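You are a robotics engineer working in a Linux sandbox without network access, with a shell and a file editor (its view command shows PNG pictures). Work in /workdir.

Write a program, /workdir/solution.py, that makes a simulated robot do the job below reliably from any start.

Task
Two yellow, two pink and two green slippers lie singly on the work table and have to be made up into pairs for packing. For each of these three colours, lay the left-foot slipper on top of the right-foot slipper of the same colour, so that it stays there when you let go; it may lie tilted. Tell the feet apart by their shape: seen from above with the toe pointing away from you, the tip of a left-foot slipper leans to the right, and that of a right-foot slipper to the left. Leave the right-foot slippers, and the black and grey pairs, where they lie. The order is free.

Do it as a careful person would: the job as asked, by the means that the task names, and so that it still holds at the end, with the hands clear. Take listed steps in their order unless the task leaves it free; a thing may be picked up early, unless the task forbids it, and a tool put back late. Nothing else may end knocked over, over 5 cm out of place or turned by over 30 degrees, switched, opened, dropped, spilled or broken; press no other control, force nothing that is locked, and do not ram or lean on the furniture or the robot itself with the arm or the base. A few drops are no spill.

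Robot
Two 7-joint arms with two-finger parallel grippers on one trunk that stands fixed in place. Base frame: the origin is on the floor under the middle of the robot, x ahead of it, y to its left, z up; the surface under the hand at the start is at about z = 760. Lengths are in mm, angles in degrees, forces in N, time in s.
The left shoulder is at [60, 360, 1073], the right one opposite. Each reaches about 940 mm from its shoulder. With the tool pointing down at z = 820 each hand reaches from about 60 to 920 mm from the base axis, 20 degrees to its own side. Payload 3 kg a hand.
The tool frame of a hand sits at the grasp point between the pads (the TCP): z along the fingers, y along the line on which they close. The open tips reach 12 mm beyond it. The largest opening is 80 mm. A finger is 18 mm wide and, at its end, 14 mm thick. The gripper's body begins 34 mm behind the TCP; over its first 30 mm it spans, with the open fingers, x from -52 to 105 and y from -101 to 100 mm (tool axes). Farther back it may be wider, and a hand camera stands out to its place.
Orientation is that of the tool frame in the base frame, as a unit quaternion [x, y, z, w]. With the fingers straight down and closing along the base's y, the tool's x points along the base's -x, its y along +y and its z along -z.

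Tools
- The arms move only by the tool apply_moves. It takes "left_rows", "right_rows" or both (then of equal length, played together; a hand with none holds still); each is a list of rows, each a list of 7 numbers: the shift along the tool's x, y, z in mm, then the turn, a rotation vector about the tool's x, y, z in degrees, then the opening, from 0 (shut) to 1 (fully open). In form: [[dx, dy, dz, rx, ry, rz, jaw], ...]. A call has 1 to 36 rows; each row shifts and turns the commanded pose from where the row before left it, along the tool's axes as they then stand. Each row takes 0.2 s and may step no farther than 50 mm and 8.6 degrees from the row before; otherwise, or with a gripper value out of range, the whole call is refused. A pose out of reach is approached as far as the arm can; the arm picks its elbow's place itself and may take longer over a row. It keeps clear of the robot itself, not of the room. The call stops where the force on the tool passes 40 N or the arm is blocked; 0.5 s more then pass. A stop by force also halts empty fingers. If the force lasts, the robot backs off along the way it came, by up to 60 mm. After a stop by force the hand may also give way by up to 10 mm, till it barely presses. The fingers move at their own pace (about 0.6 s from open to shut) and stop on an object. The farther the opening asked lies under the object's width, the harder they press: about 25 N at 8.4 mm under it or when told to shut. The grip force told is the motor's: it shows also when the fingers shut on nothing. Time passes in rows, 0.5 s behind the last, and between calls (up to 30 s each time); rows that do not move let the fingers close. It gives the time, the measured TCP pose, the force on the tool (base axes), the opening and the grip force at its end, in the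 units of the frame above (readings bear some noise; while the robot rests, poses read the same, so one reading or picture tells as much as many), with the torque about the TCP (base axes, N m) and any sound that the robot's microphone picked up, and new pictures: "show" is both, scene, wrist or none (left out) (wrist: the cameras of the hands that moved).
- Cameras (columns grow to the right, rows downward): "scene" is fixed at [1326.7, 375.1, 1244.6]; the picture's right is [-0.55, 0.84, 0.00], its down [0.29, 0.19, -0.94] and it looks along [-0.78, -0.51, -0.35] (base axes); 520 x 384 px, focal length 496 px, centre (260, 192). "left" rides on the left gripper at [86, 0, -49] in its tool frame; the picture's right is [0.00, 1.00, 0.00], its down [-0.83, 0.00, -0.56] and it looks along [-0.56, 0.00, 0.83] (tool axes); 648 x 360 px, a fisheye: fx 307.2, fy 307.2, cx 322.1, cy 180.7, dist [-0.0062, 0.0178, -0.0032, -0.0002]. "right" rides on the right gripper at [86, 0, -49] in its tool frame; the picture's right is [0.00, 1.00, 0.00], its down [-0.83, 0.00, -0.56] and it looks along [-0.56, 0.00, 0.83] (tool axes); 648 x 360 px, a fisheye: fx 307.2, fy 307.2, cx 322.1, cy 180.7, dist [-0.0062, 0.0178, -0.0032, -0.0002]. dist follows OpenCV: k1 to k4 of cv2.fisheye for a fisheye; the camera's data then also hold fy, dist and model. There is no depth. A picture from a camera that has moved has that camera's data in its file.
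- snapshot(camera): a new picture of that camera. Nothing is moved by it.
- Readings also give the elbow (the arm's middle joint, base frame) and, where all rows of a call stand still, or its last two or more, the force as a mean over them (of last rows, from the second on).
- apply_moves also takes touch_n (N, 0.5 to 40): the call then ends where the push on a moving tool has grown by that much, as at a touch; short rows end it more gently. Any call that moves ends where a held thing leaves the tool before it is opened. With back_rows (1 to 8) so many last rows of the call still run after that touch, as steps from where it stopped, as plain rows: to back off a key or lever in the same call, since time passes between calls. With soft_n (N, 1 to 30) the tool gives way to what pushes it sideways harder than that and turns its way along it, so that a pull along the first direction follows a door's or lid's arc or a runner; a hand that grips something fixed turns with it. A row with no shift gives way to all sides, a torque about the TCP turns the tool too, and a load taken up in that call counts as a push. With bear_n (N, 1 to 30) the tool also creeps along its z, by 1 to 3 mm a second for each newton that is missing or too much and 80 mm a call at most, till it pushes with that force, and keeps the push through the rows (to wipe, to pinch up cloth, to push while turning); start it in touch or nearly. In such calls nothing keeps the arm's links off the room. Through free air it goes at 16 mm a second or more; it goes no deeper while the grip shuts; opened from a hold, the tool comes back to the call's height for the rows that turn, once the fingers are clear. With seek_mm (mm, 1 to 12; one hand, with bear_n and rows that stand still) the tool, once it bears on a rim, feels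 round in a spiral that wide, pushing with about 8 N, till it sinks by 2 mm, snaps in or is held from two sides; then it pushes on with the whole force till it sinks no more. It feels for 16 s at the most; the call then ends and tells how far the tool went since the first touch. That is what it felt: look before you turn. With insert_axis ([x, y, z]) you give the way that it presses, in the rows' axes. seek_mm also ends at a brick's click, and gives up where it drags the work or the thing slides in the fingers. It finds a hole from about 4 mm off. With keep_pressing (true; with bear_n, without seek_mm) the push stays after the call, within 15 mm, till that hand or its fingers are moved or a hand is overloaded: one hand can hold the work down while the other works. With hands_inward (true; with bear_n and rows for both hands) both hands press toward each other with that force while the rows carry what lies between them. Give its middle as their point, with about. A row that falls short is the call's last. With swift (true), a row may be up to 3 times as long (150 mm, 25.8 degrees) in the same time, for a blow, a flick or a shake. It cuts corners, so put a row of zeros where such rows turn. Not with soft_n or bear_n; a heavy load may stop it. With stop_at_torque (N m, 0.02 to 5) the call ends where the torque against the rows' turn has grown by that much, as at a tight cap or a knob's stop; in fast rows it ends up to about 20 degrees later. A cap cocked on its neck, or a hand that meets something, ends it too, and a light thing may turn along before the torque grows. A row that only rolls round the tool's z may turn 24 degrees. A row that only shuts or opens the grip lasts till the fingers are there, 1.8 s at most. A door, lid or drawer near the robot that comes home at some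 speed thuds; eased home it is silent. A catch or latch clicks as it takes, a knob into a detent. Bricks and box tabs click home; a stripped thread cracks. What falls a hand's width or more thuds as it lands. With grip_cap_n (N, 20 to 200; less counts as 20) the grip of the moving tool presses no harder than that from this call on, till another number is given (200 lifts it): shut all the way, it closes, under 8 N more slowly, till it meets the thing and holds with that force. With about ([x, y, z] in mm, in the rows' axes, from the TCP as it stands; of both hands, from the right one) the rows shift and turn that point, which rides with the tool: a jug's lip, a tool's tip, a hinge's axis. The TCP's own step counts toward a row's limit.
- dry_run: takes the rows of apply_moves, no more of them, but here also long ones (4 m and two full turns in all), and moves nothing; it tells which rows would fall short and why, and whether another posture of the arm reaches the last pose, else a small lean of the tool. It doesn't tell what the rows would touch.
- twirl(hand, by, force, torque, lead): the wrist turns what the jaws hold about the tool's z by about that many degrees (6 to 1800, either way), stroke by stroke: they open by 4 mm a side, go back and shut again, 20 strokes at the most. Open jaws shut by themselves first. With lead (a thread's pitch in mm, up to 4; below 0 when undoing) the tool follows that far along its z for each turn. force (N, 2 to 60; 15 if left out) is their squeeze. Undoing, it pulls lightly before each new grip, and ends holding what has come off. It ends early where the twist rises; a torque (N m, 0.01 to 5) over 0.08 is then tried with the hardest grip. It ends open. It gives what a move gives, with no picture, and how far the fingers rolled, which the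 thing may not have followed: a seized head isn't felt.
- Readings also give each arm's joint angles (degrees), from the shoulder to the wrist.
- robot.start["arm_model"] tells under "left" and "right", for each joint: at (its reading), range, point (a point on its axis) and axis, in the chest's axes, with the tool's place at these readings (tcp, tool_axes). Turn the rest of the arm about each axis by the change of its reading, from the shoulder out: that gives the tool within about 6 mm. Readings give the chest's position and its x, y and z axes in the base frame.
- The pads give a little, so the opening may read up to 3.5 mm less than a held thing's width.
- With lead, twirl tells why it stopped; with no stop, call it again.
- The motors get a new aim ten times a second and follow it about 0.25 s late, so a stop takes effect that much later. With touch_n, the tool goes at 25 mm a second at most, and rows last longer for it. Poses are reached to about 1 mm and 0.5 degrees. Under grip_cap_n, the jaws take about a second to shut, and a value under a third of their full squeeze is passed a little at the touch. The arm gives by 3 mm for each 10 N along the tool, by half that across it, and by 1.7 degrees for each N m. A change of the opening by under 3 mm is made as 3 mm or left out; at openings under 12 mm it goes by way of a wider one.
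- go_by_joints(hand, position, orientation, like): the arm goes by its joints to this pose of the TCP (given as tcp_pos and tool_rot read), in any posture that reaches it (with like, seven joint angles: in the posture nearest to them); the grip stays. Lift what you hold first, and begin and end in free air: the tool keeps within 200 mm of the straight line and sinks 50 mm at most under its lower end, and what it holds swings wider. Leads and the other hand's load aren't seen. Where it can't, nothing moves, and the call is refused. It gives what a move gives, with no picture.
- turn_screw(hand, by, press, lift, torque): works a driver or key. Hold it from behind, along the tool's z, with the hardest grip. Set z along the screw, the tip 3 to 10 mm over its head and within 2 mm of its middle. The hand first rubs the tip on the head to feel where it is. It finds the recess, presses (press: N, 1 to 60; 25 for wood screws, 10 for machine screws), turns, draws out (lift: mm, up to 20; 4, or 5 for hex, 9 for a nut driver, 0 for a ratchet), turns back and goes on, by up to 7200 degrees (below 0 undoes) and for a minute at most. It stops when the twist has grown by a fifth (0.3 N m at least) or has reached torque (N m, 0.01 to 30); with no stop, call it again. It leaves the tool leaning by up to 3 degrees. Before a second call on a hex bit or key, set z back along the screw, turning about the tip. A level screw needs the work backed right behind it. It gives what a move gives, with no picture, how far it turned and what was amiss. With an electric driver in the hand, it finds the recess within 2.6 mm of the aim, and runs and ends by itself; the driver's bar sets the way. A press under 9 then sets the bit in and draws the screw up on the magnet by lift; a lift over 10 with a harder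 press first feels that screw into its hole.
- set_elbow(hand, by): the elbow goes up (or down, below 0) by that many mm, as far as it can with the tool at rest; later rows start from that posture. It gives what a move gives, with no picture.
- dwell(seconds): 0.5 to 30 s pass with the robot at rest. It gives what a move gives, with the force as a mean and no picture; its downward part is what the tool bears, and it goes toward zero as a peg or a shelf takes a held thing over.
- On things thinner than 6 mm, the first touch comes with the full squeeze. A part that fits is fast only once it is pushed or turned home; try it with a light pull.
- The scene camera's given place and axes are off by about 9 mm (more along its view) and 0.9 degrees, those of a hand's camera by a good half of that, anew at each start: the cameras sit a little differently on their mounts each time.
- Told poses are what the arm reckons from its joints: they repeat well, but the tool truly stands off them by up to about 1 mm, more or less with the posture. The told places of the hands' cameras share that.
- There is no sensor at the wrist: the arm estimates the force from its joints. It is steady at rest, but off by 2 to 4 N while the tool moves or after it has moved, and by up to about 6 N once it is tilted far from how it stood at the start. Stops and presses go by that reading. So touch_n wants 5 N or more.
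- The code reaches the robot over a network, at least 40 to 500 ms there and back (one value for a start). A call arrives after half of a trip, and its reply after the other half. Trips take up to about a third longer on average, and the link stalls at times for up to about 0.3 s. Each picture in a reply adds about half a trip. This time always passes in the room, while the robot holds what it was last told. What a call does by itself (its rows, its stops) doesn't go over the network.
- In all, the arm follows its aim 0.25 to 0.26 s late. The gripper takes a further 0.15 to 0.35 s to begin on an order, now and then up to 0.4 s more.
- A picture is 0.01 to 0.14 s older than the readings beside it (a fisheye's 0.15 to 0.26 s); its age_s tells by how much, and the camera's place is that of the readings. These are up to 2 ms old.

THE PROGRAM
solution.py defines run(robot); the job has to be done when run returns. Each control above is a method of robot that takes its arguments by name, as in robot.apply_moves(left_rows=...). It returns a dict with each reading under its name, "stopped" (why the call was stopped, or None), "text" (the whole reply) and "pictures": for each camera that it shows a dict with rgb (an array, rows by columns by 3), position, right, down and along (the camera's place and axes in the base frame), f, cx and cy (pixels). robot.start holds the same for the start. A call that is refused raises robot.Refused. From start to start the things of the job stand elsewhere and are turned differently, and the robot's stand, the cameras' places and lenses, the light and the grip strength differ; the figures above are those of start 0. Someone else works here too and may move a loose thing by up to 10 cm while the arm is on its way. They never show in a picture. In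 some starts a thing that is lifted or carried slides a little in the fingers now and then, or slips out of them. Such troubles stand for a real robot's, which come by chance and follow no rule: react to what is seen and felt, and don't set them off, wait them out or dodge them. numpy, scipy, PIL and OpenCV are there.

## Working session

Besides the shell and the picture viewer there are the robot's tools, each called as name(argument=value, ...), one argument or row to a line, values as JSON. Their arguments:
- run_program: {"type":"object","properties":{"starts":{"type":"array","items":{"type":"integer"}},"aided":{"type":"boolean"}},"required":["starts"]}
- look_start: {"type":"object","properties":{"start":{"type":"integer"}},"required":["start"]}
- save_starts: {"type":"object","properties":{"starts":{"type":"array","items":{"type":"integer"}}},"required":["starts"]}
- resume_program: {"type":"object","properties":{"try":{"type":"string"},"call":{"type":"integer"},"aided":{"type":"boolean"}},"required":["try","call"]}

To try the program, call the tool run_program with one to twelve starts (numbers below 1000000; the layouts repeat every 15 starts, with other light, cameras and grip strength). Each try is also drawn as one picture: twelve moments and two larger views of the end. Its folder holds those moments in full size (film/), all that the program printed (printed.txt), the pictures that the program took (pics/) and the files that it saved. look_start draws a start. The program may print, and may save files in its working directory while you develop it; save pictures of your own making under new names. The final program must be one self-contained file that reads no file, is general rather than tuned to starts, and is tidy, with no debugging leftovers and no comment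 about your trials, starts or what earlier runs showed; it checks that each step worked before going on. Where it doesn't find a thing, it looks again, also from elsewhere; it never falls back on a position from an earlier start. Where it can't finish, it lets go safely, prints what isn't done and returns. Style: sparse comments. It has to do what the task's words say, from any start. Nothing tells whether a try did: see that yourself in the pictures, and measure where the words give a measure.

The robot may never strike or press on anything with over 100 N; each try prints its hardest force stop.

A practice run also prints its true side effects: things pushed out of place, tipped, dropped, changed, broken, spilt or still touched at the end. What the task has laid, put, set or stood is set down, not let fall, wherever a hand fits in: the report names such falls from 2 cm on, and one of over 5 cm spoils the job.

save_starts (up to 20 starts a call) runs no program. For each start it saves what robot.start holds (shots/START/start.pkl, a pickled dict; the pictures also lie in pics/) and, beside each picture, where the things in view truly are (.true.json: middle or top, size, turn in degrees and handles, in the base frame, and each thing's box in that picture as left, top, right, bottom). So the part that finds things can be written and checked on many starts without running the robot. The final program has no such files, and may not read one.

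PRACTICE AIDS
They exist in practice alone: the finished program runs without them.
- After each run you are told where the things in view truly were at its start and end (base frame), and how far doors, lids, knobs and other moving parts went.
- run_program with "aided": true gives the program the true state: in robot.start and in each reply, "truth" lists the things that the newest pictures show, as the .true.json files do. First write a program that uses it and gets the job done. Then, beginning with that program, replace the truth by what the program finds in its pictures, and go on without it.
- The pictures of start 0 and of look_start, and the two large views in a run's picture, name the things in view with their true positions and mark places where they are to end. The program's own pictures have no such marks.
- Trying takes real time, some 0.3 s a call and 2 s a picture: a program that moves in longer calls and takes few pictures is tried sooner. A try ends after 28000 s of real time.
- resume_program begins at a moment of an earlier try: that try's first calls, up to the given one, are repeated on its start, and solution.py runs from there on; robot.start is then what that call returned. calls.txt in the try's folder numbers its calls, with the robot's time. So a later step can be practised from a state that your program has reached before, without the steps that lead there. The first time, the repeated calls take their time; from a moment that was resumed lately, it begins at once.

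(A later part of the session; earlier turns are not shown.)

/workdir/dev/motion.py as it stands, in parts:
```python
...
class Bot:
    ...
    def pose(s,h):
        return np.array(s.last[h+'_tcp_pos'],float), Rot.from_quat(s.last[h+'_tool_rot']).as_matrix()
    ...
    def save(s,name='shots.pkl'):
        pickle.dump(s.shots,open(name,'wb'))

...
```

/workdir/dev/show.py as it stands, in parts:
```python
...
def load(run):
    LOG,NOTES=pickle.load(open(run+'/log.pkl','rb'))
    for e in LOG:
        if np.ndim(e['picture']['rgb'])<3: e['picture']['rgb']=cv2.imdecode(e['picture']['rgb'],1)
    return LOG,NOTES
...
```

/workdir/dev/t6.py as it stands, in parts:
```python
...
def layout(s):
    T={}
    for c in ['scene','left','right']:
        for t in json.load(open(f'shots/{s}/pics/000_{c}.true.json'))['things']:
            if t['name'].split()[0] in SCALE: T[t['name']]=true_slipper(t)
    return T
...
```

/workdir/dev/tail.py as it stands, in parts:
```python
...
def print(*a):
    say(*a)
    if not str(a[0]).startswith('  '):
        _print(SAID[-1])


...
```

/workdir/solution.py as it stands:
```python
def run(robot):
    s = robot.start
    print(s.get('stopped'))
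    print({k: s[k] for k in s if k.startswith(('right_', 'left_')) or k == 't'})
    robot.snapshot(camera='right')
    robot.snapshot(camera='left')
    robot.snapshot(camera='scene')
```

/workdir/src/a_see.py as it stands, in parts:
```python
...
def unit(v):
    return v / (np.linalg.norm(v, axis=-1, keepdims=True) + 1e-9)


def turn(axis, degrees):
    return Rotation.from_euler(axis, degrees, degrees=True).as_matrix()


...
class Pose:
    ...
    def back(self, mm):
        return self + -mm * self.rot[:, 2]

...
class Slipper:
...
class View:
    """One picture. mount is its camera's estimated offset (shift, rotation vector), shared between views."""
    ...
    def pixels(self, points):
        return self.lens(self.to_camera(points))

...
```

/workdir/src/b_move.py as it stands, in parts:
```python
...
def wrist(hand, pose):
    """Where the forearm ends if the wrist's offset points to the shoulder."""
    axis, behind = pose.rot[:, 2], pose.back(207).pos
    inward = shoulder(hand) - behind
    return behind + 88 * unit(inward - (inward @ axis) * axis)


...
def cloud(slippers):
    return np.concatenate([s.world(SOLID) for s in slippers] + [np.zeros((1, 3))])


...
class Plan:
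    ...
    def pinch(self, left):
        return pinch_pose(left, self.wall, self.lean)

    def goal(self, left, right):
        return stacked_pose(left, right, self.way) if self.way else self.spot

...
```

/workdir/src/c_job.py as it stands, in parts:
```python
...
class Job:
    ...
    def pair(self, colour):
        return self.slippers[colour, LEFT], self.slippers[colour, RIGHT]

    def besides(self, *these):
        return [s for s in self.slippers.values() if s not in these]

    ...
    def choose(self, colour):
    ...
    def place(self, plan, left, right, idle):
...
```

resume_program(
  try="035_start90412",
  call=94,
)

```text
start 90412: the program ran to its end; ended at 153 s after 3 calls; force stops 0; side effects: green left is still touched; picture: runs/045_start90412/film.png
truly, at the start (base frame, mm): yellow left-foot slipper middle [483.0, -5.0, 798.0], turned -81.0 degrees; yellow right-foot slipper middle [456.0, -113.0, 798.0], turned -85.0 degrees; pink left-foot slipper middle [390.0, 239.0, 796.0], turned -84.0 degrees; pink right-foot slipper middle [403.0, 114.0, 796.0], turned -84.0 degrees; green left-foot slipper middle [800.0, 126.0, 800.0], turned 101.0 degrees; green right-foot slipper middle [848.0, -46.0, 801.0], turned 114.0 degrees; black right-foot slipper middle [610.0, 340.0, 801.0], turned -168.0 degrees; loop tie middle [504.0, -309.0, 782.0]; loop tie middle [505.0, -302.0, 778.0]; loop tie middle [504.0, -310.0, 783.0]; loop tie middle [501.0, -298.0, 776.0]; black left-foot slipper middle [587.0, 450.0, 832.0], turned 12.0 degrees; loop tie middle [500.0, -315.0, 783.0]; loop tie middle [499.0, -319.0, 783.0]; loop tie middle [500.0, -321.0, 783.0]; loop tie middle [500.0, -326.0, 782.0]
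truly, at the end (base frame, mm): yellow left-foot slipper middle [483.0, -5.0, 798.0], turned -81.0 degrees; yellow right-foot slipper middle [456.0, -113.0, 798.0], turned -85.0 degrees; pink left-foot slipper middle [390.0, 239.0, 796.0], turned -84.0 degrees; pink right-foot slipper middle [403.0, 114.0, 796.0], turned -84.0 degrees; green left-foot slipper middle [856.0, -44.0, 892.0], turned -69.0 degrees; green right-foot slipper middle [848.0, -46.0, 801.0], turned 114.0 degrees; loop tie middle [881.0, -144.0, 760.0]; loop tie middle [846.0, -222.0, 760.0]; loop tie middle [807.0, -309.0, 760.0]; grey left-foot slipper middle [748.0, 445.0, 829.0], turned 3.0 degrees; grey right-foot slipper middle [753.0, 338.0, 800.0], turned -177.0 degrees; black left-foot slipper middle [587.0, 450.0, 832.0], turned 12.0 degrees; black right-foot slipper middle [610.0, 340.0, 801.0], turned -168.0 degrees
None
{'t': 152.8, 'left_tcp_pos': [753.5, 375.8, 1152.7], 'left_tool_rot': [0.633, 0.755, -0.109, 0.132], 'left_wrist_force': [1.5, 2.4, 0.5], 'left_torque': [-0.09, 0.02, -0.16], 'left_opening': 26.0, 'left_finger_force': 0.1, 'left_joint angles': [-14.6, 24.7, 10.6, 74.8, 15.5, 79.3, -87.7], 'left_elbow': [263.0, 397.1, 1326.0], 'right_tcp_pos': [884.3, -80.6, 894.8], 'right_tool_rot': [0.935, 0.222, 0.276, 0.02], 'right_wrist_force': [0.7, -1.3, -1.3], 'right_torque': [0.01, -0.02, 0.01], 'right_opening': 4.4, 'right_finger_force': 41.9, 'right_joint angles': [12.4, 61.7, 10.7, 59.4, -26.2, 29.2, -172.3], 'right_elbow': [365.8, -276.8, 1151.1]}
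```

resume_program(
  try="035_start90412",
  call=131,
)

```text
start 90412: the program ran to its end; ended at 214 s after 3 calls; force stops 0; side effects: green left is still touched; picture: runs/046_start90412/film.png
truly, at the start (base frame, mm): yellow left-foot slipper middle [483.0, -5.0, 798.0], turned -81.0 degrees; yellow right-foot slipper middle [456.0, -113.0, 798.0], turned -85.0 degrees; pink left-foot slipper middle [390.0, 239.0, 796.0], turned -84.0 degrees; pink right-foot slipper middle [403.0, 114.0, 796.0], turned -84.0 degrees; green left-foot slipper middle [800.0, 126.0, 800.0], turned 101.0 degrees; green right-foot slipper middle [848.0, -46.0, 801.0], turned 114.0 degrees; black right-foot slipper middle [610.0, 340.0, 801.0], turned -168.0 degrees; loop tie middle [504.0, -309.0, 782.0]; loop tie middle [505.0, -302.0, 778.0]; loop tie middle [504.0, -310.0, 783.0]; loop tie middle [501.0, -298.0, 776.0]; black left-foot slipper middle [587.0, 450.0, 832.0], turned 12.0 degrees; loop tie middle [500.0, -315.0, 783.0]; loop tie middle [499.0, -319.0, 783.0]; loop tie middle [500.0, -321.0, 783.0]; loop tie middle [500.0, -326.0, 782.0]
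truly, at the end (base frame, mm): yellow left-foot slipper middle [483.0, -5.0, 798.0], turned -81.0 degrees; yellow right-foot slipper middle [456.0, -113.0, 798.0], turned -85.0 degrees; pink left-foot slipper middle [390.0, 239.0, 796.0], turned -84.0 degrees; pink right-foot slipper middle [403.0, 114.0, 796.0], turned -84.0 degrees; green left-foot slipper middle [770.0, -499.0, 1181.0], turned -174.0 degrees; green right-foot slipper middle [848.0, -46.0, 801.0], turned 114.0 degrees; grey right-foot slipper middle [753.0, 338.0, 800.0], turned -177.0 degrees; grey left-foot slipper middle [748.0, 445.0, 829.0], turned 3.0 degrees; black right-foot slipper middle [610.0, 340.0, 801.0], turned -168.0 degrees; loop tie middle [881.0, -144.0, 760.0]; spray bottle middle [535.0, -752.0, 1055.0], turned 16.0 degrees; sponge middle [687.0, -756.0, 936.0]; loop tie middle [846.0, -222.0, 760.0]; black left-foot slipper middle [587.0, 450.0, 832.0], turned 12.0 degrees; desk fan middle [1038.0, -733.0, 1119.0], turned -154.0 degrees; spare tie bag middle [762.0, -505.0, 777.0]
truly, parts that move: desk fan vanes turns from 0 (shut) to 180 (open) degrees: -0 at the start, -0 to -0 on the way, -0 at the end; desk fan speed dial turns from 0 (shut) to 120 (open) degrees: 0 at the start, 0 to 0 on the way, 0 at the end
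None
{'t': 213.3, 'left_tcp_pos': [878.3, 174.2, 807.2], 'left_tool_rot': [0.921, 0.176, 0.313, -0.152], 'left_wrist_force': [1.4, -0.6, 1.0], 'left_torque': [0.04, 0.11, 0.13], 'left_opening': 22.0, 'left_finger_force': 0.1, 'left_joint angles': [10.9, 68.6, 10.7, 56.1, -63.7, 45.2, -102.6], 'left_elbow': [375.0, 284.1, 1113.0], 'right_tcp_pos': [728.3, -516.7, 1184.2], 'right_tool_rot': [0.786, -0.611, -0.075, 0.061], 'right_wrist_force': [1.6, -0.8, -0.9], 'right_torque': [-0.04, 0.38, -0.13], 'right_opening': 4.2, 'right_finger_force': 41.9, 'right_joint angles': [-10.0, 47.5, -7.2, 27.9, 2.5, 115.5, -118.8], 'right_elbow': [341.8, -419.8, 1226.1]}
```

```bash
cd /workdir && for r in 037 038 041 042 044 046; do echo $r $(ls runs/${r}_start90412/pics | wc -l) $(ls runs/${r}_start90412); done; python - <<'EOF'
import json,glob
for r in ('041','042','044','046','037','038'):
    for f in sorted(glob.glob('/workdir/runs/%s_start90412/pics/*_left.json'%r))[-2:]+sorted(glob.glob('/workdir/runs/%s_start90412/pics/*_right.json'%r))[-1:]:
        j=json.load(open(f)); print(r,f.split('/')[-1],j['position'],j['along'])
EOF
paste runs/035_start90412/calls.txt runs/041_start90412/calls.txt | sed -n 88,156p | grep apply; cat runs/038_start90412/calls.txt | tail -5
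```

```text
037 6 calls.txt film film.png pics printed.txt solution.py
038 6 calls.txt film film.png pics printed.txt solution.py
041 6 calls.txt film film.png pics printed.txt solution.py
042 6 calls.txt film film.png pics printed.txt solution.py
044 6 calls.txt film film.png pics printed.txt solution.py
046 6 calls.txt film film.png pics printed.txt solution.py
041 187_left.json [773.8, 122.5, 1114.9] [-0.0025, 0.0039, -1.0]
041 186_right.json [757.3, -599.1, 1228.7] [-0.2943, 0.5441, -0.7857]
042 178_left.json [808.4, 150.2, 893.5] [0.0941, 0.2773, -0.9562]
042 177_right.json [756.9, -599.6, 1228.3] [-0.2904, 0.5476, -0.7847]
044 177_left.json [807.5, 150.2, 912.9] [0.1003, 0.277, -0.9556]
044 176_right.json [754.6, -605.8, 1231.2] [-0.2946, 0.543, -0.7864]
046 163_left.json [916.5, 174.7, 898.4] [0.0153, 0.1963, -0.9804]
046 162_right.json [757.3, -599.5, 1228.4] [-0.2947, 0.5431, -0.7862]
037 209_left.json [736.3, 471.9, 1166.8] [0.1396, -0.7981, -0.5861]
037 208_right.json [800.1, 106.1, 910.8] [0.3037, -0.1014, -0.9474]
038 208_left.json [736.2, 472.0, 1166.8] [0.1397, -0.7981, -0.5861]
038 207_right.json [785.0, 105.1, 921.3] [0.302, -0.11, -0.947]
89 140.6 s apply_moves	89 140.6 s apply_moves
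94 145.8 s apply_moves	94 152.8 s apply_moves
95 148.8 s apply_moves	95 155.8 s apply_moves
96 153.4 s apply_moves	96 160.1 s apply_moves
97 156.0 s apply_moves	97 162.7 s apply_moves
98 159.8 s apply_moves	98 166.5 s apply_moves
101 163.7 s apply_moves	101 170.5 s apply_moves
104 169.0 s apply_moves	104 175.8 s apply_moves
105 172.8 s apply_moves	105 179.7 s apply_moves
108 176.7 s apply_moves	108 183.8 s apply_moves
111 182.1 s apply_moves	111 189.3 s apply_moves
116 189.0 s apply_moves	116 194.0 s apply_moves
117 193.5 s apply_moves	117 198.8 s apply_moves
121 196.7 s apply_moves	121 202.1 s apply_moves
122 201.2 s apply_moves	122 205.8 s apply_moves
126 205.5 s apply_moves	126 210.1 s apply_moves
130 207.8 s apply_moves	130 212.5 s apply_moves
131 209.7 s apply_moves	131 215.1 s apply_moves
132 210.9 s apply_moves	132 216.3 s apply_moves
134 214.6 s apply_moves	134 219.9 s apply_moves
139 222.6 s apply_moves	139 228.0 s apply_moves
144 225.2 s apply_moves	144 230.6 s apply_moves
145 227.1 s apply_moves	145 232.4 s apply_moves
150 229.8 s apply_moves	150 235.3 s apply_moves
152 233.9 s apply_moves	152 239.4 s apply_moves
153 236.3 s apply_moves	153 241.8 s apply_moves
173 265.5 s snapshot
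174 266.5 s apply_moves
175 266.5 s snapshot
176 266.7 s snapshot
177 266.8 s snapshot
```

```bash
cd /workdir && cp tmp/final_v1.py solution.py && cat > dev/fk.py <<'EOF'
import pickle,glob,numpy as np
from scipy.spatial.transform import Rotation as R
np.set_printoptions(precision=2,suppress=True,linewidth=200)
M=pickle.load(open(sorted(glob.glob('/workdir/shots/*/start.pkl'))[0],'rb'))['arm_model']
def fk(h,q):
    m=M[h]; P=np.array(m['point']+[m['tcp']],float); A=np.array(m['axis']+m['tool_axes'],float)
    for i in range(7):
        r=R.from_rotvec(A[i]/np.linalg.norm(A[i])*np.radians(q[i]-m['at'][i])).as_matrix()
        P[i+1:]=(P[i+1:]-P[i])@r.T+P[i]; A[i+1:]=A[i+1:]@r.T
    return P+[0,0,1073],A
if __name__=='__main__':
    for n,h,q in [('175','right',[54.5, 72.3, -36.6, 68.9, -18.1, 4.9, -125.9]),('174','right',[57.3, 68.7, -37.8, 75.0, -21.6, 3.7, -122.7]),('89','right',[48.6, 64.8, -26.8, 66.9, -39.6, 15.9, -111.9]),('131','left',[10.9, 68.6, 10.7, 56.1, -63.7, 45.2, -102.6]),('145','left',[11.6, 48.6, 6.4, 92.1, -87.3, 31.6, -85.7])]:
        P,A=fk(h,q); print(n,'tcp',P[-1],'wrist',P[5],'axis6',A[5],'axis5',A[4],'bulge',P[5]+A[5]*90)
EOF
python dev/fk.py
```

```text
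175 tcp [786.64  86.59 815.86] wrist [611.61  -8.6  920.12] axis6 [-0.61  0.34 -0.71] axis5 [ 0.78  0.14 -0.6 ] bulge [556.58  22.18 855.89]
174 tcp [770.88  84.97 825.64] wrist [598.99 -10.51 934.75] axis6 [-0.62  0.28 -0.73] axis5 [ 0.78  0.12 -0.62] bulge [543.05  15.02 869.03]
89 tcp [793.    86.28 857.75] wrist [622.38   3.   978.25] axis6 [-0.62  0.16 -0.77] axis5 [ 0.78  0.25 -0.58] bulge [566.44  17.8  909.31]
131 tcp [878.26 174.68 806.9 ] wrist [719.9  165.75 966.46] axis6 [0.63 0.42 0.65] axis5 [-0.77  0.31  0.56] bulge [ 776.92  203.19 1025.17]
145 tcp [774.06 168.64 802.48] wrist [634.   188.75 977.4 ] axis6 [ 0.77 -0.11  0.63] axis5 [-0.59  0.24  0.77] bulge [ 703.21  178.48 1034.01]
```

```bash
cd /workdir && sed -n 1,260p src/a_see.py; ls runs/*/log.pkl | wc -l; ls runs/*/log.pkl | tail -45 | cut -d/ -f2 | tr '\n' ' '
```

```text
"""Pairs up slippers: each left-foot slipper is pinched by its strap and laid on its right-foot mate."""
import contextlib
import copy
import itertools

import cv2
import numpy as np
from scipy.interpolate import CubicSpline
from scipy.ndimage import gaussian_filter, gaussian_filter1d, label, map_coordinates
from scipy.spatial import cKDTree
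from scipy.spatial.transform import Rotation
from scipy.special import expit

TABLE = 760.0
UP = np.array([0.0, 0.0, 1.0])
LEFT, RIGHT = 1, -1
SIDE = {'left': 1, 'right': -1}
OTHER = {'left': 'right', 'right': 'left'}
MATCH = 0.4  # the least share of a slipper's outline that has to lie on edges in the pictures
SCALE = {'green': 267 / 254, 'yellow': 1.0, 'pink': 240 / 254}
CHROMA = {'green': (-0.15, -0.18), 'yellow': (0.07, -0.36), 'pink': (0.29, 0.02)}  # log R/G, log B/G


def unit(v):
    return v / (np.linalg.norm(v, axis=-1, keepdims=True) + 1e-9)


def turn(axis, degrees):
    return Rotation.from_euler(axis, degrees, degrees=True).as_matrix()


def spin(vector):
    return Rotation.from_rotvec(vector).as_matrix()


def wrap(degrees):
    return (degrees + 180) % 360 - 180


class Pose:
    def __init__(self, rot, pos):
        self.rot, self.pos = np.array(rot, float), np.array(pos, float)

    def __call__(self, points):
        return np.asarray(points, float) @ self.rot.T + self.pos

    def __matmul__(self, other):
        return Pose(self.rot @ other.rot, self(other.pos))

    def __add__(self, shift):
        return Pose(self.rot, self.pos + shift)

    def inv(self):
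        return Pose(self.rot.T, -self.pos @ self.rot)

    def back(self, mm):
        return self + -mm * self.rot[:, 2]

    def angle_to(self, other):
        return np.degrees(Rotation.from_matrix(self.rot.T @ other.rot).magnitude())


# Shape of a left-foot slipper, 254 mm long: x to the toe, y to its left, z up from the sole.

def sole_outline(count):
    radii = [1.004, 1.022, 1.084, 1.133, 1.055, 0.965, 0.930, 1.063, 1.110, 1.034,
             1.004, 1.038, 1.116, 1.064, 0.919, 0.964, 1.077, 1.197, 1.147, 1.047, 1.004]
    angle = np.arange(count) * 2 * np.pi / count
    radius = CubicSpline(np.linspace(0, 2 * np.pi, len(radii)), radii, bc_type='periodic')(angle)
    return np.c_[127 * radius * np.cos(angle), 50 * radius * np.sin(angle)]


def rim_height(x):
    return np.interp(x, [-127, -64, 0, 64, 127], [28.8, 28.4, 30.8, 27.3, 26.0])


def sole_surface(count):
    edge = sole_outline(count)
    along = np.roll(edge, -1, 0) - np.roll(edge, 1, 0)
    outward = unit(np.c_[along[:, 1], -along[:, 0]])
    profile = [(0, 8), (0.12, 2), (0.4, 0), (0.85, 0.6), (1, 3.5)]
    return np.array([np.c_[edge - inset * outward, share * rim_height(edge[:, 0])] for share, inset in profile])


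def strap_surface(rows, columns):
    s, angle = np.linspace(0, 1, rows)[:, None], np.linspace(0, np.pi, columns)

    def along(rear, middle, front):
        return 2 * rear * (s - 0.5) * (s - 1) - 4 * middle * s * (s - 1) + 2 * front * s * (s - 0.5)

    power = along(0.82, 0.93, 1.03)
    left = (np.sign(np.cos(angle)) * np.abs(np.cos(angle)) ** power + 1) / 2
    rise = np.abs(np.sin(angle)) ** power
    rear = -6.8 + 1.1 * left + 18.2 * (1 - (1 - rise) ** 1.6)
    front = 99.2 - 8.5 * left - 6.4 * rise
    x = rear + (front - rear) * s
    edge, inset = sole_outline(120), along(0.9, 1.7, 2.0)
    y_left = np.interp(along(-5.7, 42.5, 90.7), *edge[59:0:-1].T) - inset
    y_right = np.interp(along(-6.8, 46.2, 99.2), *edge[61:].T) + inset
    y = y_right + (y_left - y_right) * left - 3.3 * rise ** 2
    base = rim_height(x) - 2
    return np.stack([x, y, base + (along(76.0, 59.8, 47.5) - base) * rise], -1)


def quads(rows, columns, closed, first):
    i, j = np.meshgrid(np.arange(rows - 1), np.arange(columns - (not closed)), indexing='ij')
    k = (j + 1) % columns
    return first + np.stack([i * columns + j, i * columns + k, (i + 1) * columns + k,
                             (i + 1) * columns + j], -1).reshape(-1, 4)


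MESH = np.concatenate([sole_surface(60).reshape(-1, 3), strap_surface(7, 25).reshape(-1, 3)])
FACES = np.concatenate([quads(5, 60, True, 0), quads(7, 25, False, 300)])
CAPS = [np.arange(60), np.arange(240, 300)]
SQUASH = 0.3  # the share of its width that the foam loses in a grip


class Slipper:
    def __init__(self, colour, foot, pose, flat=True):
        self.colour, self.foot, self.pose, self.flat = colour, foot, pose, flat
        self.scale = SCALE[colour]
        self.jaws, self.squash = None, SQUASH

    def at(self, pose, flat=False):
        return Slipper(self.colour, self.foot, pose, flat)

    def sized(self, points):
        return np.asarray(points, float) * self.scale * [1, self.foot, 1]

    def world(self, points):
        return self.pose(self.sized(points))

    @property
    def pinch_axis(self):
        return self.jaws.rot[:, 1] if self.jaws else np.zeros(3)

    def toward_jaws(self, places):
        return np.outer(((self.jaws or self.pose).pos - places) @ self.pinch_axis, self.pinch_axis)

    def as_seen(self, places):
        return places + self.squash * self.toward_jaws(places)

    @property
    def middle(self):
        return self.world([0, 0, 30])

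    @property
    def heading(self):
        return np.degrees(np.arctan2(self.pose.rot[1, 0], self.pose.rot[0, 0]))

    @property
    def tilt(self):
        return np.degrees(np.arccos(np.clip(self.pose.rot[2, 2], -1, 1)))

    def gap_to(self, other):
        return np.linalg.norm(self.world(MESH) - other.world(MESH), axis=1).max()


def colour_cast(a, b, bright):
    span = 1.0
    counts = np.histogram2d(a[bright], b[bright], 200, [[-span, span]] * 2)[0]
    density = np.sqrt(gaussian_filter(counts, 3))
    casts = np.array(list(itertools.product(np.arange(-0.2, 0.21, 0.01), repeat=2)))
    votes = sum(map_coordinates(density, (casts + centre + span).T * 100 - 0.5, order=1)
                for centre in [(0.0, 0.0), *CHROMA.values()])
    return casts[np.argmax(votes * np.exp(-(casts ** 2).sum(1) / (2 * 0.2 ** 2)))]


def colour_maps(rgb):
    """For each colour, how much each pixel looks like it, from 0 to 1."""
    log = np.log(cv2.GaussianBlur(rgb, (0, 0), 0.8) + 8)
    a, b, light = log[..., 0] - log[..., 1], log[..., 2] - log[..., 1], log.max(-1)
    cast = colour_cast(a, b, (light > np.percentile(light, 60)) & (light < np.log(255)))
    a, b = a - cast[0], b - cast[1]
    washed = 1 - 0.4 * expit((light - np.log(250)) / 0.03)
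    maps = {}
    for colour, centre in CHROMA.items():
        full = np.hypot(*centre)
        along, across = (a * centre[0] + b * centre[1]) / full, np.abs(a * centre[1] - b * centre[0]) / full
        maps[colour] = (expit((along - 0.55 * full * washed) / 0.02) * expit((0.42 * along + 0.02 - across) / 0.015)
                        * expit((light - np.log(30)) / 0.1))
    # The table has the hue of pink, but is darker.
    table = np.percentile(light[maps['pink'] >= min(0.5, maps['pink'].max())], 25)
    maps['pink'] *= expit((light - min(table + 0.45, np.log(150))) / 0.22)
    return maps


class View:
    """One picture. mount is its camera's estimated offset (shift, rotation vector), shared between views."""

    def __init__(self, name, picture, mount, hand_parts=()):
        self.name, self.picture, self.mount, self.hand_parts = name, picture, mount, hand_parts
        self.rgb = np.asarray(picture['rgb'], np.float32)
        self.shape = self.rgb.shape[:2]
        self.maps = colour_maps(self.rgb)
        u, _, vt = np.linalg.svd(np.array([picture[k] for k in ('right', 'down', 'along')], float).T)
        self.told = Pose(u @ vt, picture['position'])
        self.mark_free()

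    @property
    def to_camera(self):
        return Pose(spin(self.mount[3:]), self.mount[:3]) @ self.told.inv()

    def lens(self, q):
        pic = self.picture
        if pic.get('model') == 'fisheye':
            radius = np.hypot(q[..., 0], q[..., 1]) + 1e-9
            angle = np.arctan2(radius, q[..., 2])
            gain = angle * np.polyval([*pic['dist'][::-1], 1], np.minimum(angle, 1.5) ** 2) / radius
        else:
            gain = 1 / np.maximum(q[..., 2], 1)
        return q[..., :2] * gain[..., None] * [pic['f'], pic.get('fy', pic['f'])] + [pic['cx'], pic['cy']]

    def pixels(self, points):
        return self.lens(self.to_camera(points))

    def mark_free(self):
        """Marks the pixels that neither the picture's border nor a hand spoils."""
        self.free = np.pad(np.ones(np.array(self.shape) - 6, np.uint8), 3)
        if self.picture.get('model') == 'fisheye':
            rows, columns = np.indices(self.shape)
            self.free[np.hypot(columns - self.picture['cx'], rows - self.picture['cy']) > 330] = 0
        for corners in self.hand_parts:
            q = self.to_camera(corners)
            q = q[unit(q)[:, 2] > 0.2]
            if len(q) > 3:
                hull = cv2.convexHull(np.clip(self.lens(q), -2000, 2000).astype(np.int32))
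                cv2.fillConvexPoly(self.free, hull, 0)
                cv2.polylines(self.free, [hull], True, 0, 9)


def sample(image, pixels, order=1):
    return map_coordinates(image, [pixels[..., 1], pixels[..., 0]], order=order, mode='nearest')


class Outline:
    """A slipper's silhouette in a view: mask, edge points, their outward normals and places in space."""

    def __init__(self, view, slipper, zoom=2):
        self.mask = np.zeros(view.shape, np.uint8)
        self.points, self.normals, self.places = np.zeros((0, 2)), np.zeros((0, 2)), np.zeros((0, 3))
        corners = slipper.world(MESH)
        q = view.to_camera(slipper.as_seen(corners))
        pixels = view.lens(q)
        size = np.array(view.shape[::-1])
        low, high = np.maximum(pixels.min(0).astype(int) - 2, 0), np.minimum(pixels.max(0).astype(int) + 3, size)
        self.depth = np.linalg.norm(view.to_camera(slipper.middle))
        if np.median(q[:, 2]) < 10 or (high - low < 8).any():
            return
        fine = np.zeros((high - low)[::-1] * zoom, np.uint8)
        fixed = np.round(((pixels - low + 0.5) * zoom - 0.5) * 16).astype(np.int32)
        for face in fixed[FACES]:
            cv2.fillConvexPoly(fine, face, 1, 8, 4)
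        for cap in CAPS:
            cv2.fillPoly(fine, [fixed[cap]], 1, 8, 4)
        self.mask[low[1]:high[1], low[0]:high[0]] = fine[::zoom, ::zoom]
        loops = cv2.findContours(fine, cv2.RETR_EXTERNAL, cv2.CHAIN_APPROX_NONE)[0]
        loop = max(loops, key=len, default=np.zeros((0, 1, 2)))[:, 0].astype(float)
        if len(loop) < 30:
            return
48
019_start65 019_start66 019_start67 019_start68 019_start69 019_start71 019_start82 019_start83 020_start1 020_start3 021_start1 021_start10 021_start3 022_start10 023_start100 023_start101 023_start90 023_start91 023_start92 023_start93 023_start94 023_start95 023_start96 023_start97 023_start98 023_start99 024_start102 024_start103 024_start104 024_start105 024_start106 024_start107 024_start108 024_start109 024_start110 024_start111 024_start112 024_start113 031_start113 031_start114 031_start115 031_start121 031_start123 031_start126 036_start90412 
```

```bash
cd /workdir && cat > dev/t20.py <<'EOF'
import sys,json; sys.path.insert(0,'/workdir'); sys.path.insert(0,'/workdir/dev')
from solution import *
from fk import fk
from PIL import Image
q=[54.5, 72.3, -36.6, 68.9, -18.1, 4.9, -125.9]
P,A=fk('right',q)
W=Image.new('RGB',(1296,768+720))
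for k,(n,f) in enumerate([('scene','210_scene'),('left','209_left')]):
    j=json.load(open('/workdir/runs/037_start90412/pics/%s.json'%f)); j['rgb']=np.array(Image.open('/workdir/runs/037_start90412/pics/%s.png'%f).convert('RGB'))
    v=View(n,j,np.zeros(6)); im=cv2.resize(j['rgb'],None,fx=2,fy=2,interpolation=cv2.INTER_CUBIC)
    for y,z,r in [(0,0,62),(50,0,58),(75,-60,48),(85,-110,45),(0,-230,65)]:
        c=P[5]+A[5]*y+A[4]*z
        d=unit(c-np.array(j['position'])); a=unit(np.cross(d,UP)); b=np.cross(d,a); t=np.linspace(0,6.283,40)[:,None]
        px=v.pixels(c+r*(np.cos(t)*a+np.sin(t)*b))*2+.5
        cv2.polylines(im,[px.astype(np.int32)],True,(255,0,0),1)
    for p in P: cv2.circle(im,tuple((v.pixels(p[None])[0]*2).astype(int).tolist()),3,(0,255,255),-1)
    W.paste(Image.fromarray(im),(0,768*k))
W.save('/workdir/tmp/m.png')
y=Slipper('yellow',LEFT,Pose(turn('z',9),[483,-5,760]))
for q in ([54.5, 72.3, -36.6, 68.9, -18.1, 4.9, -125.9],[57.3, 68.7, -37.8, 75.0, -21.6, 3.7, -122.7]):
    P,A=fk('right',q)
    print([round(np.linalg.norm(cloud([y])-(P[5]+A[5]*yy+A[4]*z),axis=1).min()-r,1) for yy,z,r in [(0,0,62),(50,0,58),(75,-60,48),(85,-110,45)]])
EOF
python dev/t20.py
```

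```text
[np.float64(57.5), np.float64(18.9), np.float64(23.8), np.float64(47.6)]
[np.float64(68.0), np.float64(27.7), np.float64(34.0), np.float64(65.0)]
```

View /workdir/tmp/m.png

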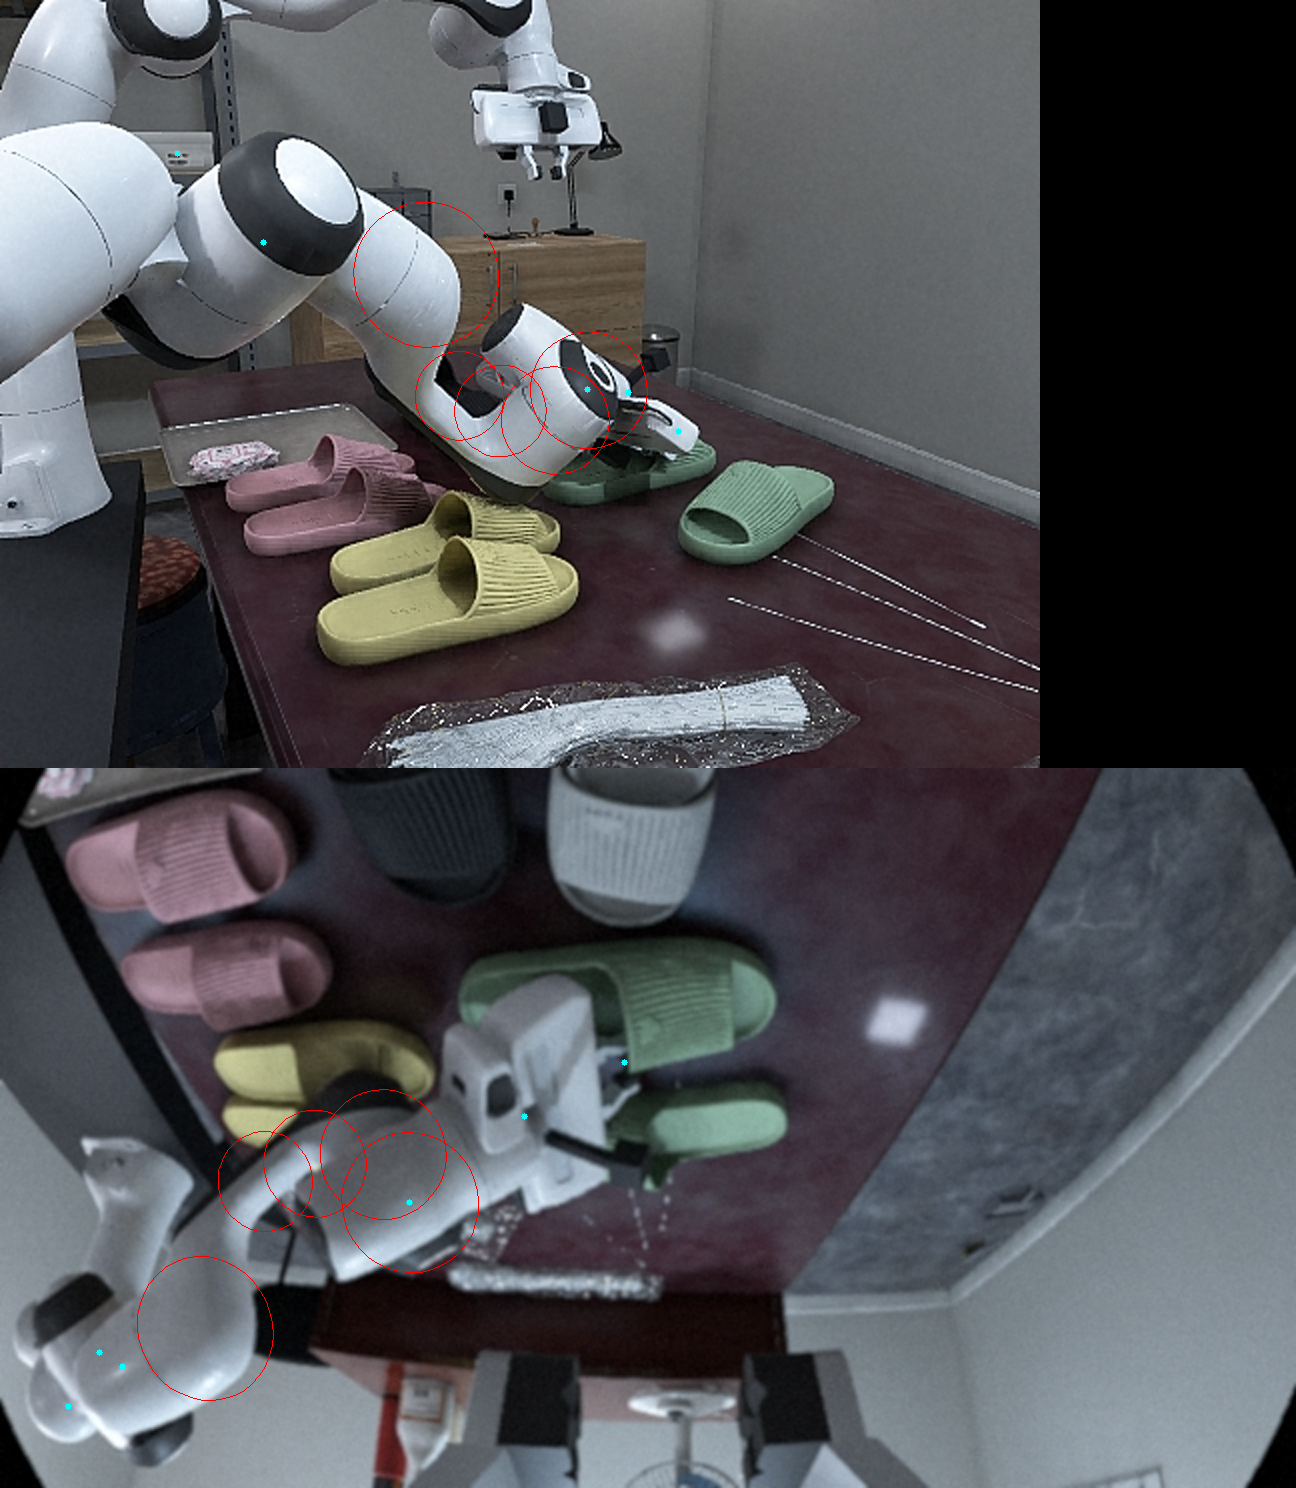

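```bash
cd /workdir && cat > dev/t21.py <<'EOF'
import sys,json,glob,pickle; sys.path.insert(0,'/workdir'); sys.path.insert(0,'/workdir/dev')
from solution import *
from fk import fk
rows=[]
for f in sorted(glob.glob('/workdir/runs/*/log.pkl')):
    try: LOG,NOTES=pickle.load(open(f,'rb'))
    except Exception as e: continue
    done=set()
    for n in NOTES:
        i=n['views'][0]
        if i in done: continue
        done.add(i)
        st=LOG[i]['state']
        for h in SIDE:
            if st[h+'_tcp_pos'][2]>900: continue
            rows.append(dict(run=f.split('/')[-2],i=i,h=h,q=st[h+'_joint angles'],pos=st[h+'_tcp_pos'],quat=st[h+'_tool_rot'],all=n['all'],key=n['key']))
pickle.dump(rows,open('/workdir/tmp/low.pkl','wb'))
out=[]
for r in rows:
    P,A=fk(r['h'],r['q']); pose=Pose(Rotation.from_quat(r['quat']).as_matrix(),r['pos'])
    c=cloud([Slipper(k[0],k[1],Pose(v[0],v[1])) for k,v in r['all'].items()])
    b=P[5]+A[5]*82
    d=np.linalg.norm(c-b,axis=1).min()-54
    out.append((d,r['run'],r['i'],r['h'],r['key'][0],round(np.degrees(np.arccos(-pose.rot[2,2]))),np.round(pose.pos),round(b[2]-54-760),np.round(r['q'][4:6]),round(np.linalg.norm(wrist(r['h'],pose)-P[5]))))
out.sort(key=lambda o:o[0])
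print(len(out))
for o in out[:25]: print('%.0f'%o[0],*o[1:])
print()
out.sort(key=lambda o:o[7])
for o in [o for o in out if o[0]>out[0][0]+60][:15]: print('%.0f'%o[0],*o[1:])
e=np.array([o[-1] for o in out]); print(np.percentile(e,[50,90,99,100]))
EOF
python dev/t21.py
```

```text
781
1 023_start90 30 right green 51 [794. -41. 807.] 61 [-34.   4.] 40
9 019_start82 45 right green 51 [808.  74. 831.] 55 [-7. -0.] 9
10 024_start112 29 right green 51 [769.  84. 831.] 68 [-26.   6.] 28
11 024_start113 32 right green 61 [ 679. -246.  876.] 73 [ -3. -29.] 6
13 024_start104 11 right green 51 [774. -44. 829.] 85 [-41.  -6.] 57
15 023_start90 27 right green 51 [794. -42. 825.] 77 [-34.   4.] 41
17 019_start67 29 right green 51 [768.  83. 830.] 74 [-37.   6.] 40
19 031_start113 30 right green 60 [ 679. -248.  887.] 82 [ -3. -33.] 7
22 036_start90412 58 right green 50 [769.  86. 830.] 79 [-40.   9.] 41
25 019_start82 29 right green 51 [772.  81. 830.] 80 [-46.   8.] 47
27 031_start113 27 right green 60 [ 679. -248.  898.] 90 [ -3. -33.] 6
27 023_start97 29 right green 50 [770.  86. 830.] 82 [-47.  10.] 48
29 024_start113 29 right green 61 [ 679. -247.  898.] 93 [ -6. -30.] 11
29 023_start90 22 right green 51 [869. -53. 831.] 68 [-32.  10.] 31
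40 024_start112 31 right green 51 [794.  86. 858.] 91 [-26.  10.] 26
41 023_start90 40 right green 41 [771. -39. 834.] 109 [-29.  12.] 31
42 024_start104 13 right green 51 [801. -45. 857.] 106 [-43.  -1.] 55
43 019_start82 47 right green 51 [834.  79. 857.] 81 [-6.  6.] 5
46 019_start67 31 right green 51 [795.  84. 857.] 96 [-36.  10.] 36
47 036_start90412 60 right green 51 [796.  87. 857.] 98 [-37.  13.] 35
50 019_start82 31 right green 51 [800.  84. 858.] 99 [-43.  13.] 41
50 036_start90412 63 right green 32 [884. -81. 894.] 195 [-25.  30.] 17
50 023_start97 34 right green 32 [884. -80. 896.] 197 [-29.  31.] 21
51 023_start97 31 right green 51 [797.  87. 857.] 100 [-45.  14.] 42
51 036_start90412 66 right green 31 [884. -81. 873.] 178 [-24.  29.] 17

71 021_start10 38 left green 66 [771.  -1. 876.] 63 [2. 3.] 3
90 021_start1 38 left green 68 [773.  28. 878.] 75 [10. 20.] 10
70 021_start10 83 right yellow 67 [ 463. -153.  869.] 85 [ 8. 45.] 9
101 023_start100 55 right pink 50 [401.   0. 864.] 90 [56.  6.] 64
103 024_start113 68 right pink 49 [349. -57. 863.] 94 [53.  9.] 60
103 021_start1 118 right pink 48 [415.  35. 863.] 97 [53.  9.] 61
98 021_start1 89 right yellow 65 [ 411. -104.  867.] 99 [10. 61.] 13
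109 023_start99 30 right green 61 [ 870. -350.  878.] 102 [-37. -30.] 94
117 023_start91 66 right pink 50 [415.  35. 864.] 103 [14.  0.] 17
106 021_start10 120 right pink 46 [403.   4. 863.] 105 [60. 11.] 67
89 011_start9 19 right green 49 [ 860. -350.  874.] 106 [-38. -13.] 61
97 031_start114 19 right green 50 [ 872. -349.  876.] 107 [-43. -11.] 65
72 031_start126 22 right green 41 [ 803. -196.  833.] 108 [-34.   4.] 40
102 023_start100 52 right pink 50 [400.   2. 884.] 111 [54. 10.] 62
82 031_start113 22 right green 41 [ 793. -115.  833.] 113 [-34.  13.] 37
[ 48.  101.  133.2 147. ]
```

```bash
cd /workdir && ls dev; cat dev/t5.py; echo ------; cat dev/t11.py; ls shots | tr '\n' ' '; nproc
```

```text
build.sh
colstat.py
exp1.py
exp2.py
exp_aside.py
exp_drop.py
exp_dry.py
exp_state.py
exp_stuck.py
fit_model.pkl
fitmodel.py
fk.py
forces.py
geo.py
lib.py
motion.py
old
only_green.py
show.py
showfit.py
showhand.py
stats.py
t1.py
t10.py
t11.py
t12.py
t13.py
t14.py
t15.py
t16.py
t2.py
t20.py
t21.py
t3.py
t4.py
t5.py
t6.py
t7.py
t8.py
t9.py
tail.py
import sys; sys.path.insert(0,'dev')
from lib import *
exec(open('src/b_move.py').read())
for s in range(15):
    T={}
    for c in ['scene','left','right']:
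        for t in json.load(open(f'shots/{s}/pics/000_{c}.true.json'))['things']:
            if t['name'].split()[0] in SCALE: T[t['name']]=true_slipper(t)
    out=f'{s:2d} '
    t0=time.time()
    for c in SCALE:
        L,R=T[c+' left-foot slipper'],T[c+' right-foot slipper']; oth=[x for x in T.values() if x.colour!=c]
        p=best_plan(L,R,oth)
        if p.cost==np.inf:
            spot=L.pose@Pose(turn('z',180),[0,0,0]); p=best_plan(L,R,oth,(0,),spot); out+=f'[turn {p.hand} {p.wall} {p.lean} {p.cost:.0f}] '; L.pose=spot; p=best_plan(L,R,oth)
        pick=L.pose@p.pinch(L); place=p.goal(L,R)@p.pinch(L); o='left' if p.hand=='right' else 'right'
        w=watch_pose(o,(L.middle+R.middle)/2+UP*60,p.hand,[pick.pos,place.pos]); overhead_pose(p.hand,L.middle,pick.rot)
        out+=f'{c[0]}: {p.hand[0]} w{p.wall:+d} a{p.lean} way{p.way:+d} c{p.cost:.0f} d{stretch(p.hand,pick):.0f}/{stretch(p.hand,place):.0f} {w.pos.round().astype(int)} | '
        L.pose=p.goal(L,R)
    print(out,round(time.time()-t0,1))
------
import sys; sys.path.insert(0,'dev')
from t6 import *
exec(open('src/c_job.py').read())
import multiprocessing as mp
def job(s):
    rng=np.random.default_rng(s); out=f'{s:2d} '
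    J=Job.__new__(Job); T=layout(s)
    J.slippers={(x.colour,x.foot):x for x in T.values()}; J.homes={x.colour:x.pose for x in T.values() if x.foot==1}; J.failed={c:[] for c in SCALE}
    for c in SCALE:
        L,R=J.pair(c); home=L.pose; out+=' | '+c[0]; n=0
        while n<10:
            a,r=rng.uniform(0,6.28),rng.uniform(30,100)
            L.pose=home+np.array([np.cos(a),np.sin(a),0])*r
            from scipy.spatial import cKDTree
            if cKDTree(cloud(J.besides(L))[:,:2]).query(L.world(SOLID)[:,:2])[0].min()<3 or L.pose.pos[0]<330: continue
            n+=1; tag=' '
            for k in range(4):
                p=J.choose(c)
                if p and p.way: tag+=f'{p.cost:.0f}'; break
                if p: tag+='T'; L.pose=p.spot
                else:
                    try: h,pr,sh=best_drag(L,J.besides(L),home.pos-[20,0,0]); L.pose=L.pose+sh*0.87; tag+='D'
                    except Setback: tag+='X%s'%L.pose.pos[:2].round(); break
            out+=tag
        L.pose=stacked_pose(L,R,1 if abs(wrap(L.heading-R.heading))<90 else -1)
    return out
if __name__=='__main__':
    for o in mp.Pool(2).imap(job,range(15)): print(o,flush=True)
0 1 10 108 11 113 12 13 14 15 16 17 18 19 2 20 200 201 202 203 204 205 206 207 208 209 21 210 211 212 213 214 215 216 217 22 23 24 25 26 27 28 29 3 30 31 32 33 34 35 36 37 38 39 4 40 41 42 43 44 45 46 47 48 49 5 50 51 52 53 54 6 7 8 9 2
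```

```bash
cd /workdir && sed -n 1,20p dev/t6.py; cat > dev/t22.py <<'EOF'
import sys; sys.path.insert(0,'dev')
import t6
from t6 import *
exec(open('src/c_job.py').read())
import multiprocessing as mp
def ring(pose,points):
    l=pose.inv()(points)
    return np.hypot(np.maximum(np.hypot(l[:,0],l[:,1])-120,0),l[:,2]+207).min()-54
def job(s):
    out=f'{s:2d} '
    J=Job.__new__(Job); T=layout(s)
    J.slippers={(x.colour,x.foot):x for x in T.values()}; J.homes={x.colour:x.pose for x in T.values() if x.foot==1}; J.failed={c:[] for c in SCALE}
    for c in SCALE:
        L,R=J.pair(c); out+=' | '+c[0]
        for k in range(3):
            p=J.choose(c)
            if not p: out+=' NONE'; break
            pick=L.pose@p.pinch(L); pts=cloud(J.besides(L)); place=p.goal(L,R)@p.pinch(L)
            out+=f' {p.hand[0]}{p.wall:+d} a{p.lean} w{p.way:+d} c{p.cost:.0f} r{min(ring(q,pts) for q in (pick,pick.back(35),place,place.back(35))):.0f}'
            L.pose=p.goal(L,R)
            if p.way: break
    return out
if __name__=='__main__':
    for o in mp.Pool(2).imap(job,range(15)): print(o,flush=True)
EOF
python dev/t22.py
```

```text
import sys; sys.path.insert(0,'dev')
from lib import *
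exec(open('src/b_move.py').read())
def layout(s):
    T={}
    for c in ['scene','left','right']:
        for t in json.load(open(f'shots/{s}/pics/000_{c}.true.json'))['things']:
            if t['name'].split()[0] in SCALE: T[t['name']]=true_slipper(t)
    return T
if __name__=='__main__':
  ims=[]
  for s in range(15):
    T=layout(s)
    im=np.full((420,400,3),255,np.uint8)
    P=lambda p:np.c_[(350-p[:,1])*0.5,(1050-p[:,0])*0.5].astype(np.int32)
    for n,t in T.items():
        col={'g':(0,160,0),'y':(0,190,220),'p':(180,100,255)}[n[0]]
        cv2.polylines(im,[P(t.world(MESH[120:180]))],True,col,2 if t.foot==LEFT else 1)
        cv2.polylines(im,[P(t.world(MESH[300:325])),P(t.world(MESH[-25:]))],False,col,1)
    cv2.putText(im,str(s),(5,20),0,0.7,(0,0,0)); ims.append(im)
 0  | g r-1 a30 w+1 c0 r54 | y l+1 a30 w+1 c15 r84 | p r-1 a30 w+1 c12 r100
 1  | g r-1 a30 w+1 c0 r35 | y r+1 a30 w-1 c3 r62 | p r-1 a30 w+1 c1 r97
 2  | g r-1 a30 w+1 c0 r35 | y l+1 a30 w-1 c4 r80 | p r-1 a30 w+1 c3 r113
 3  | g r-1 a30 w-1 c1 r61 | y r+1 a30 w-1 c3 r89 | p l-1 a30 w+1 c11 r100
 4  | g r-1 a30 w-1 c0 r61 | y l+1 a30 w+1 c14 r84 | p r-1 a30 w+1 c1 r113
 5  | g r-1 a30 w+1 c0 r53 | y r+1 a30 w-1 c5 r90 | p r-1 a30 w+1 c0 r114
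 6  | g r-1 a30 w-1 c0 r61 | y r+1 a30 w-1 c21 r84 | p l-1 a30 w+1 c4 r113
 7  | g l-1 a10 w+0 c34 r129 r-1 a50 w-1 c5 r-8 | y l+1 a30 w+1 c13 r84 | p r-1 a30 w+1 c2 r113
 8  | g r-1 a30 w+1 c10 r35 | y l+1 a10 w+1 c17 r111 | p r-1 a30 w+1 c3 r113
 9  | g r-1 a30 w+1 c0 r61 | y l+1 a20 w+1 c17 r98 | p l-1 a30 w+1 c2 r113
10  | g r-1 a30 w+1 c0 r44 | y r+1 a30 w-1 c0 r98 | p r-1 a30 w+1 c0 r114
11  | g r-1 a30 w-1 c0 r61 | y l+1 a10 w+1 c18 r111 | p l-1 a30 w+1 c2 r114
12  | g r-1 a30 w+1 c0 r35 | y l+1 a30 w+1 c3 r98 | p r-1 a30 w+1 c1 r114
13  | g r-1 a30 w+1 c0 r35 | y l+1 a30 w+1 c2 r66 | p r-1 a30 w+1 c1 r113
14  | g r-1 a50 w-1 c11 r-16 | y l+1 a30 w+1 c15 r84 | p r-1 a30 w+1 c2 r113
```

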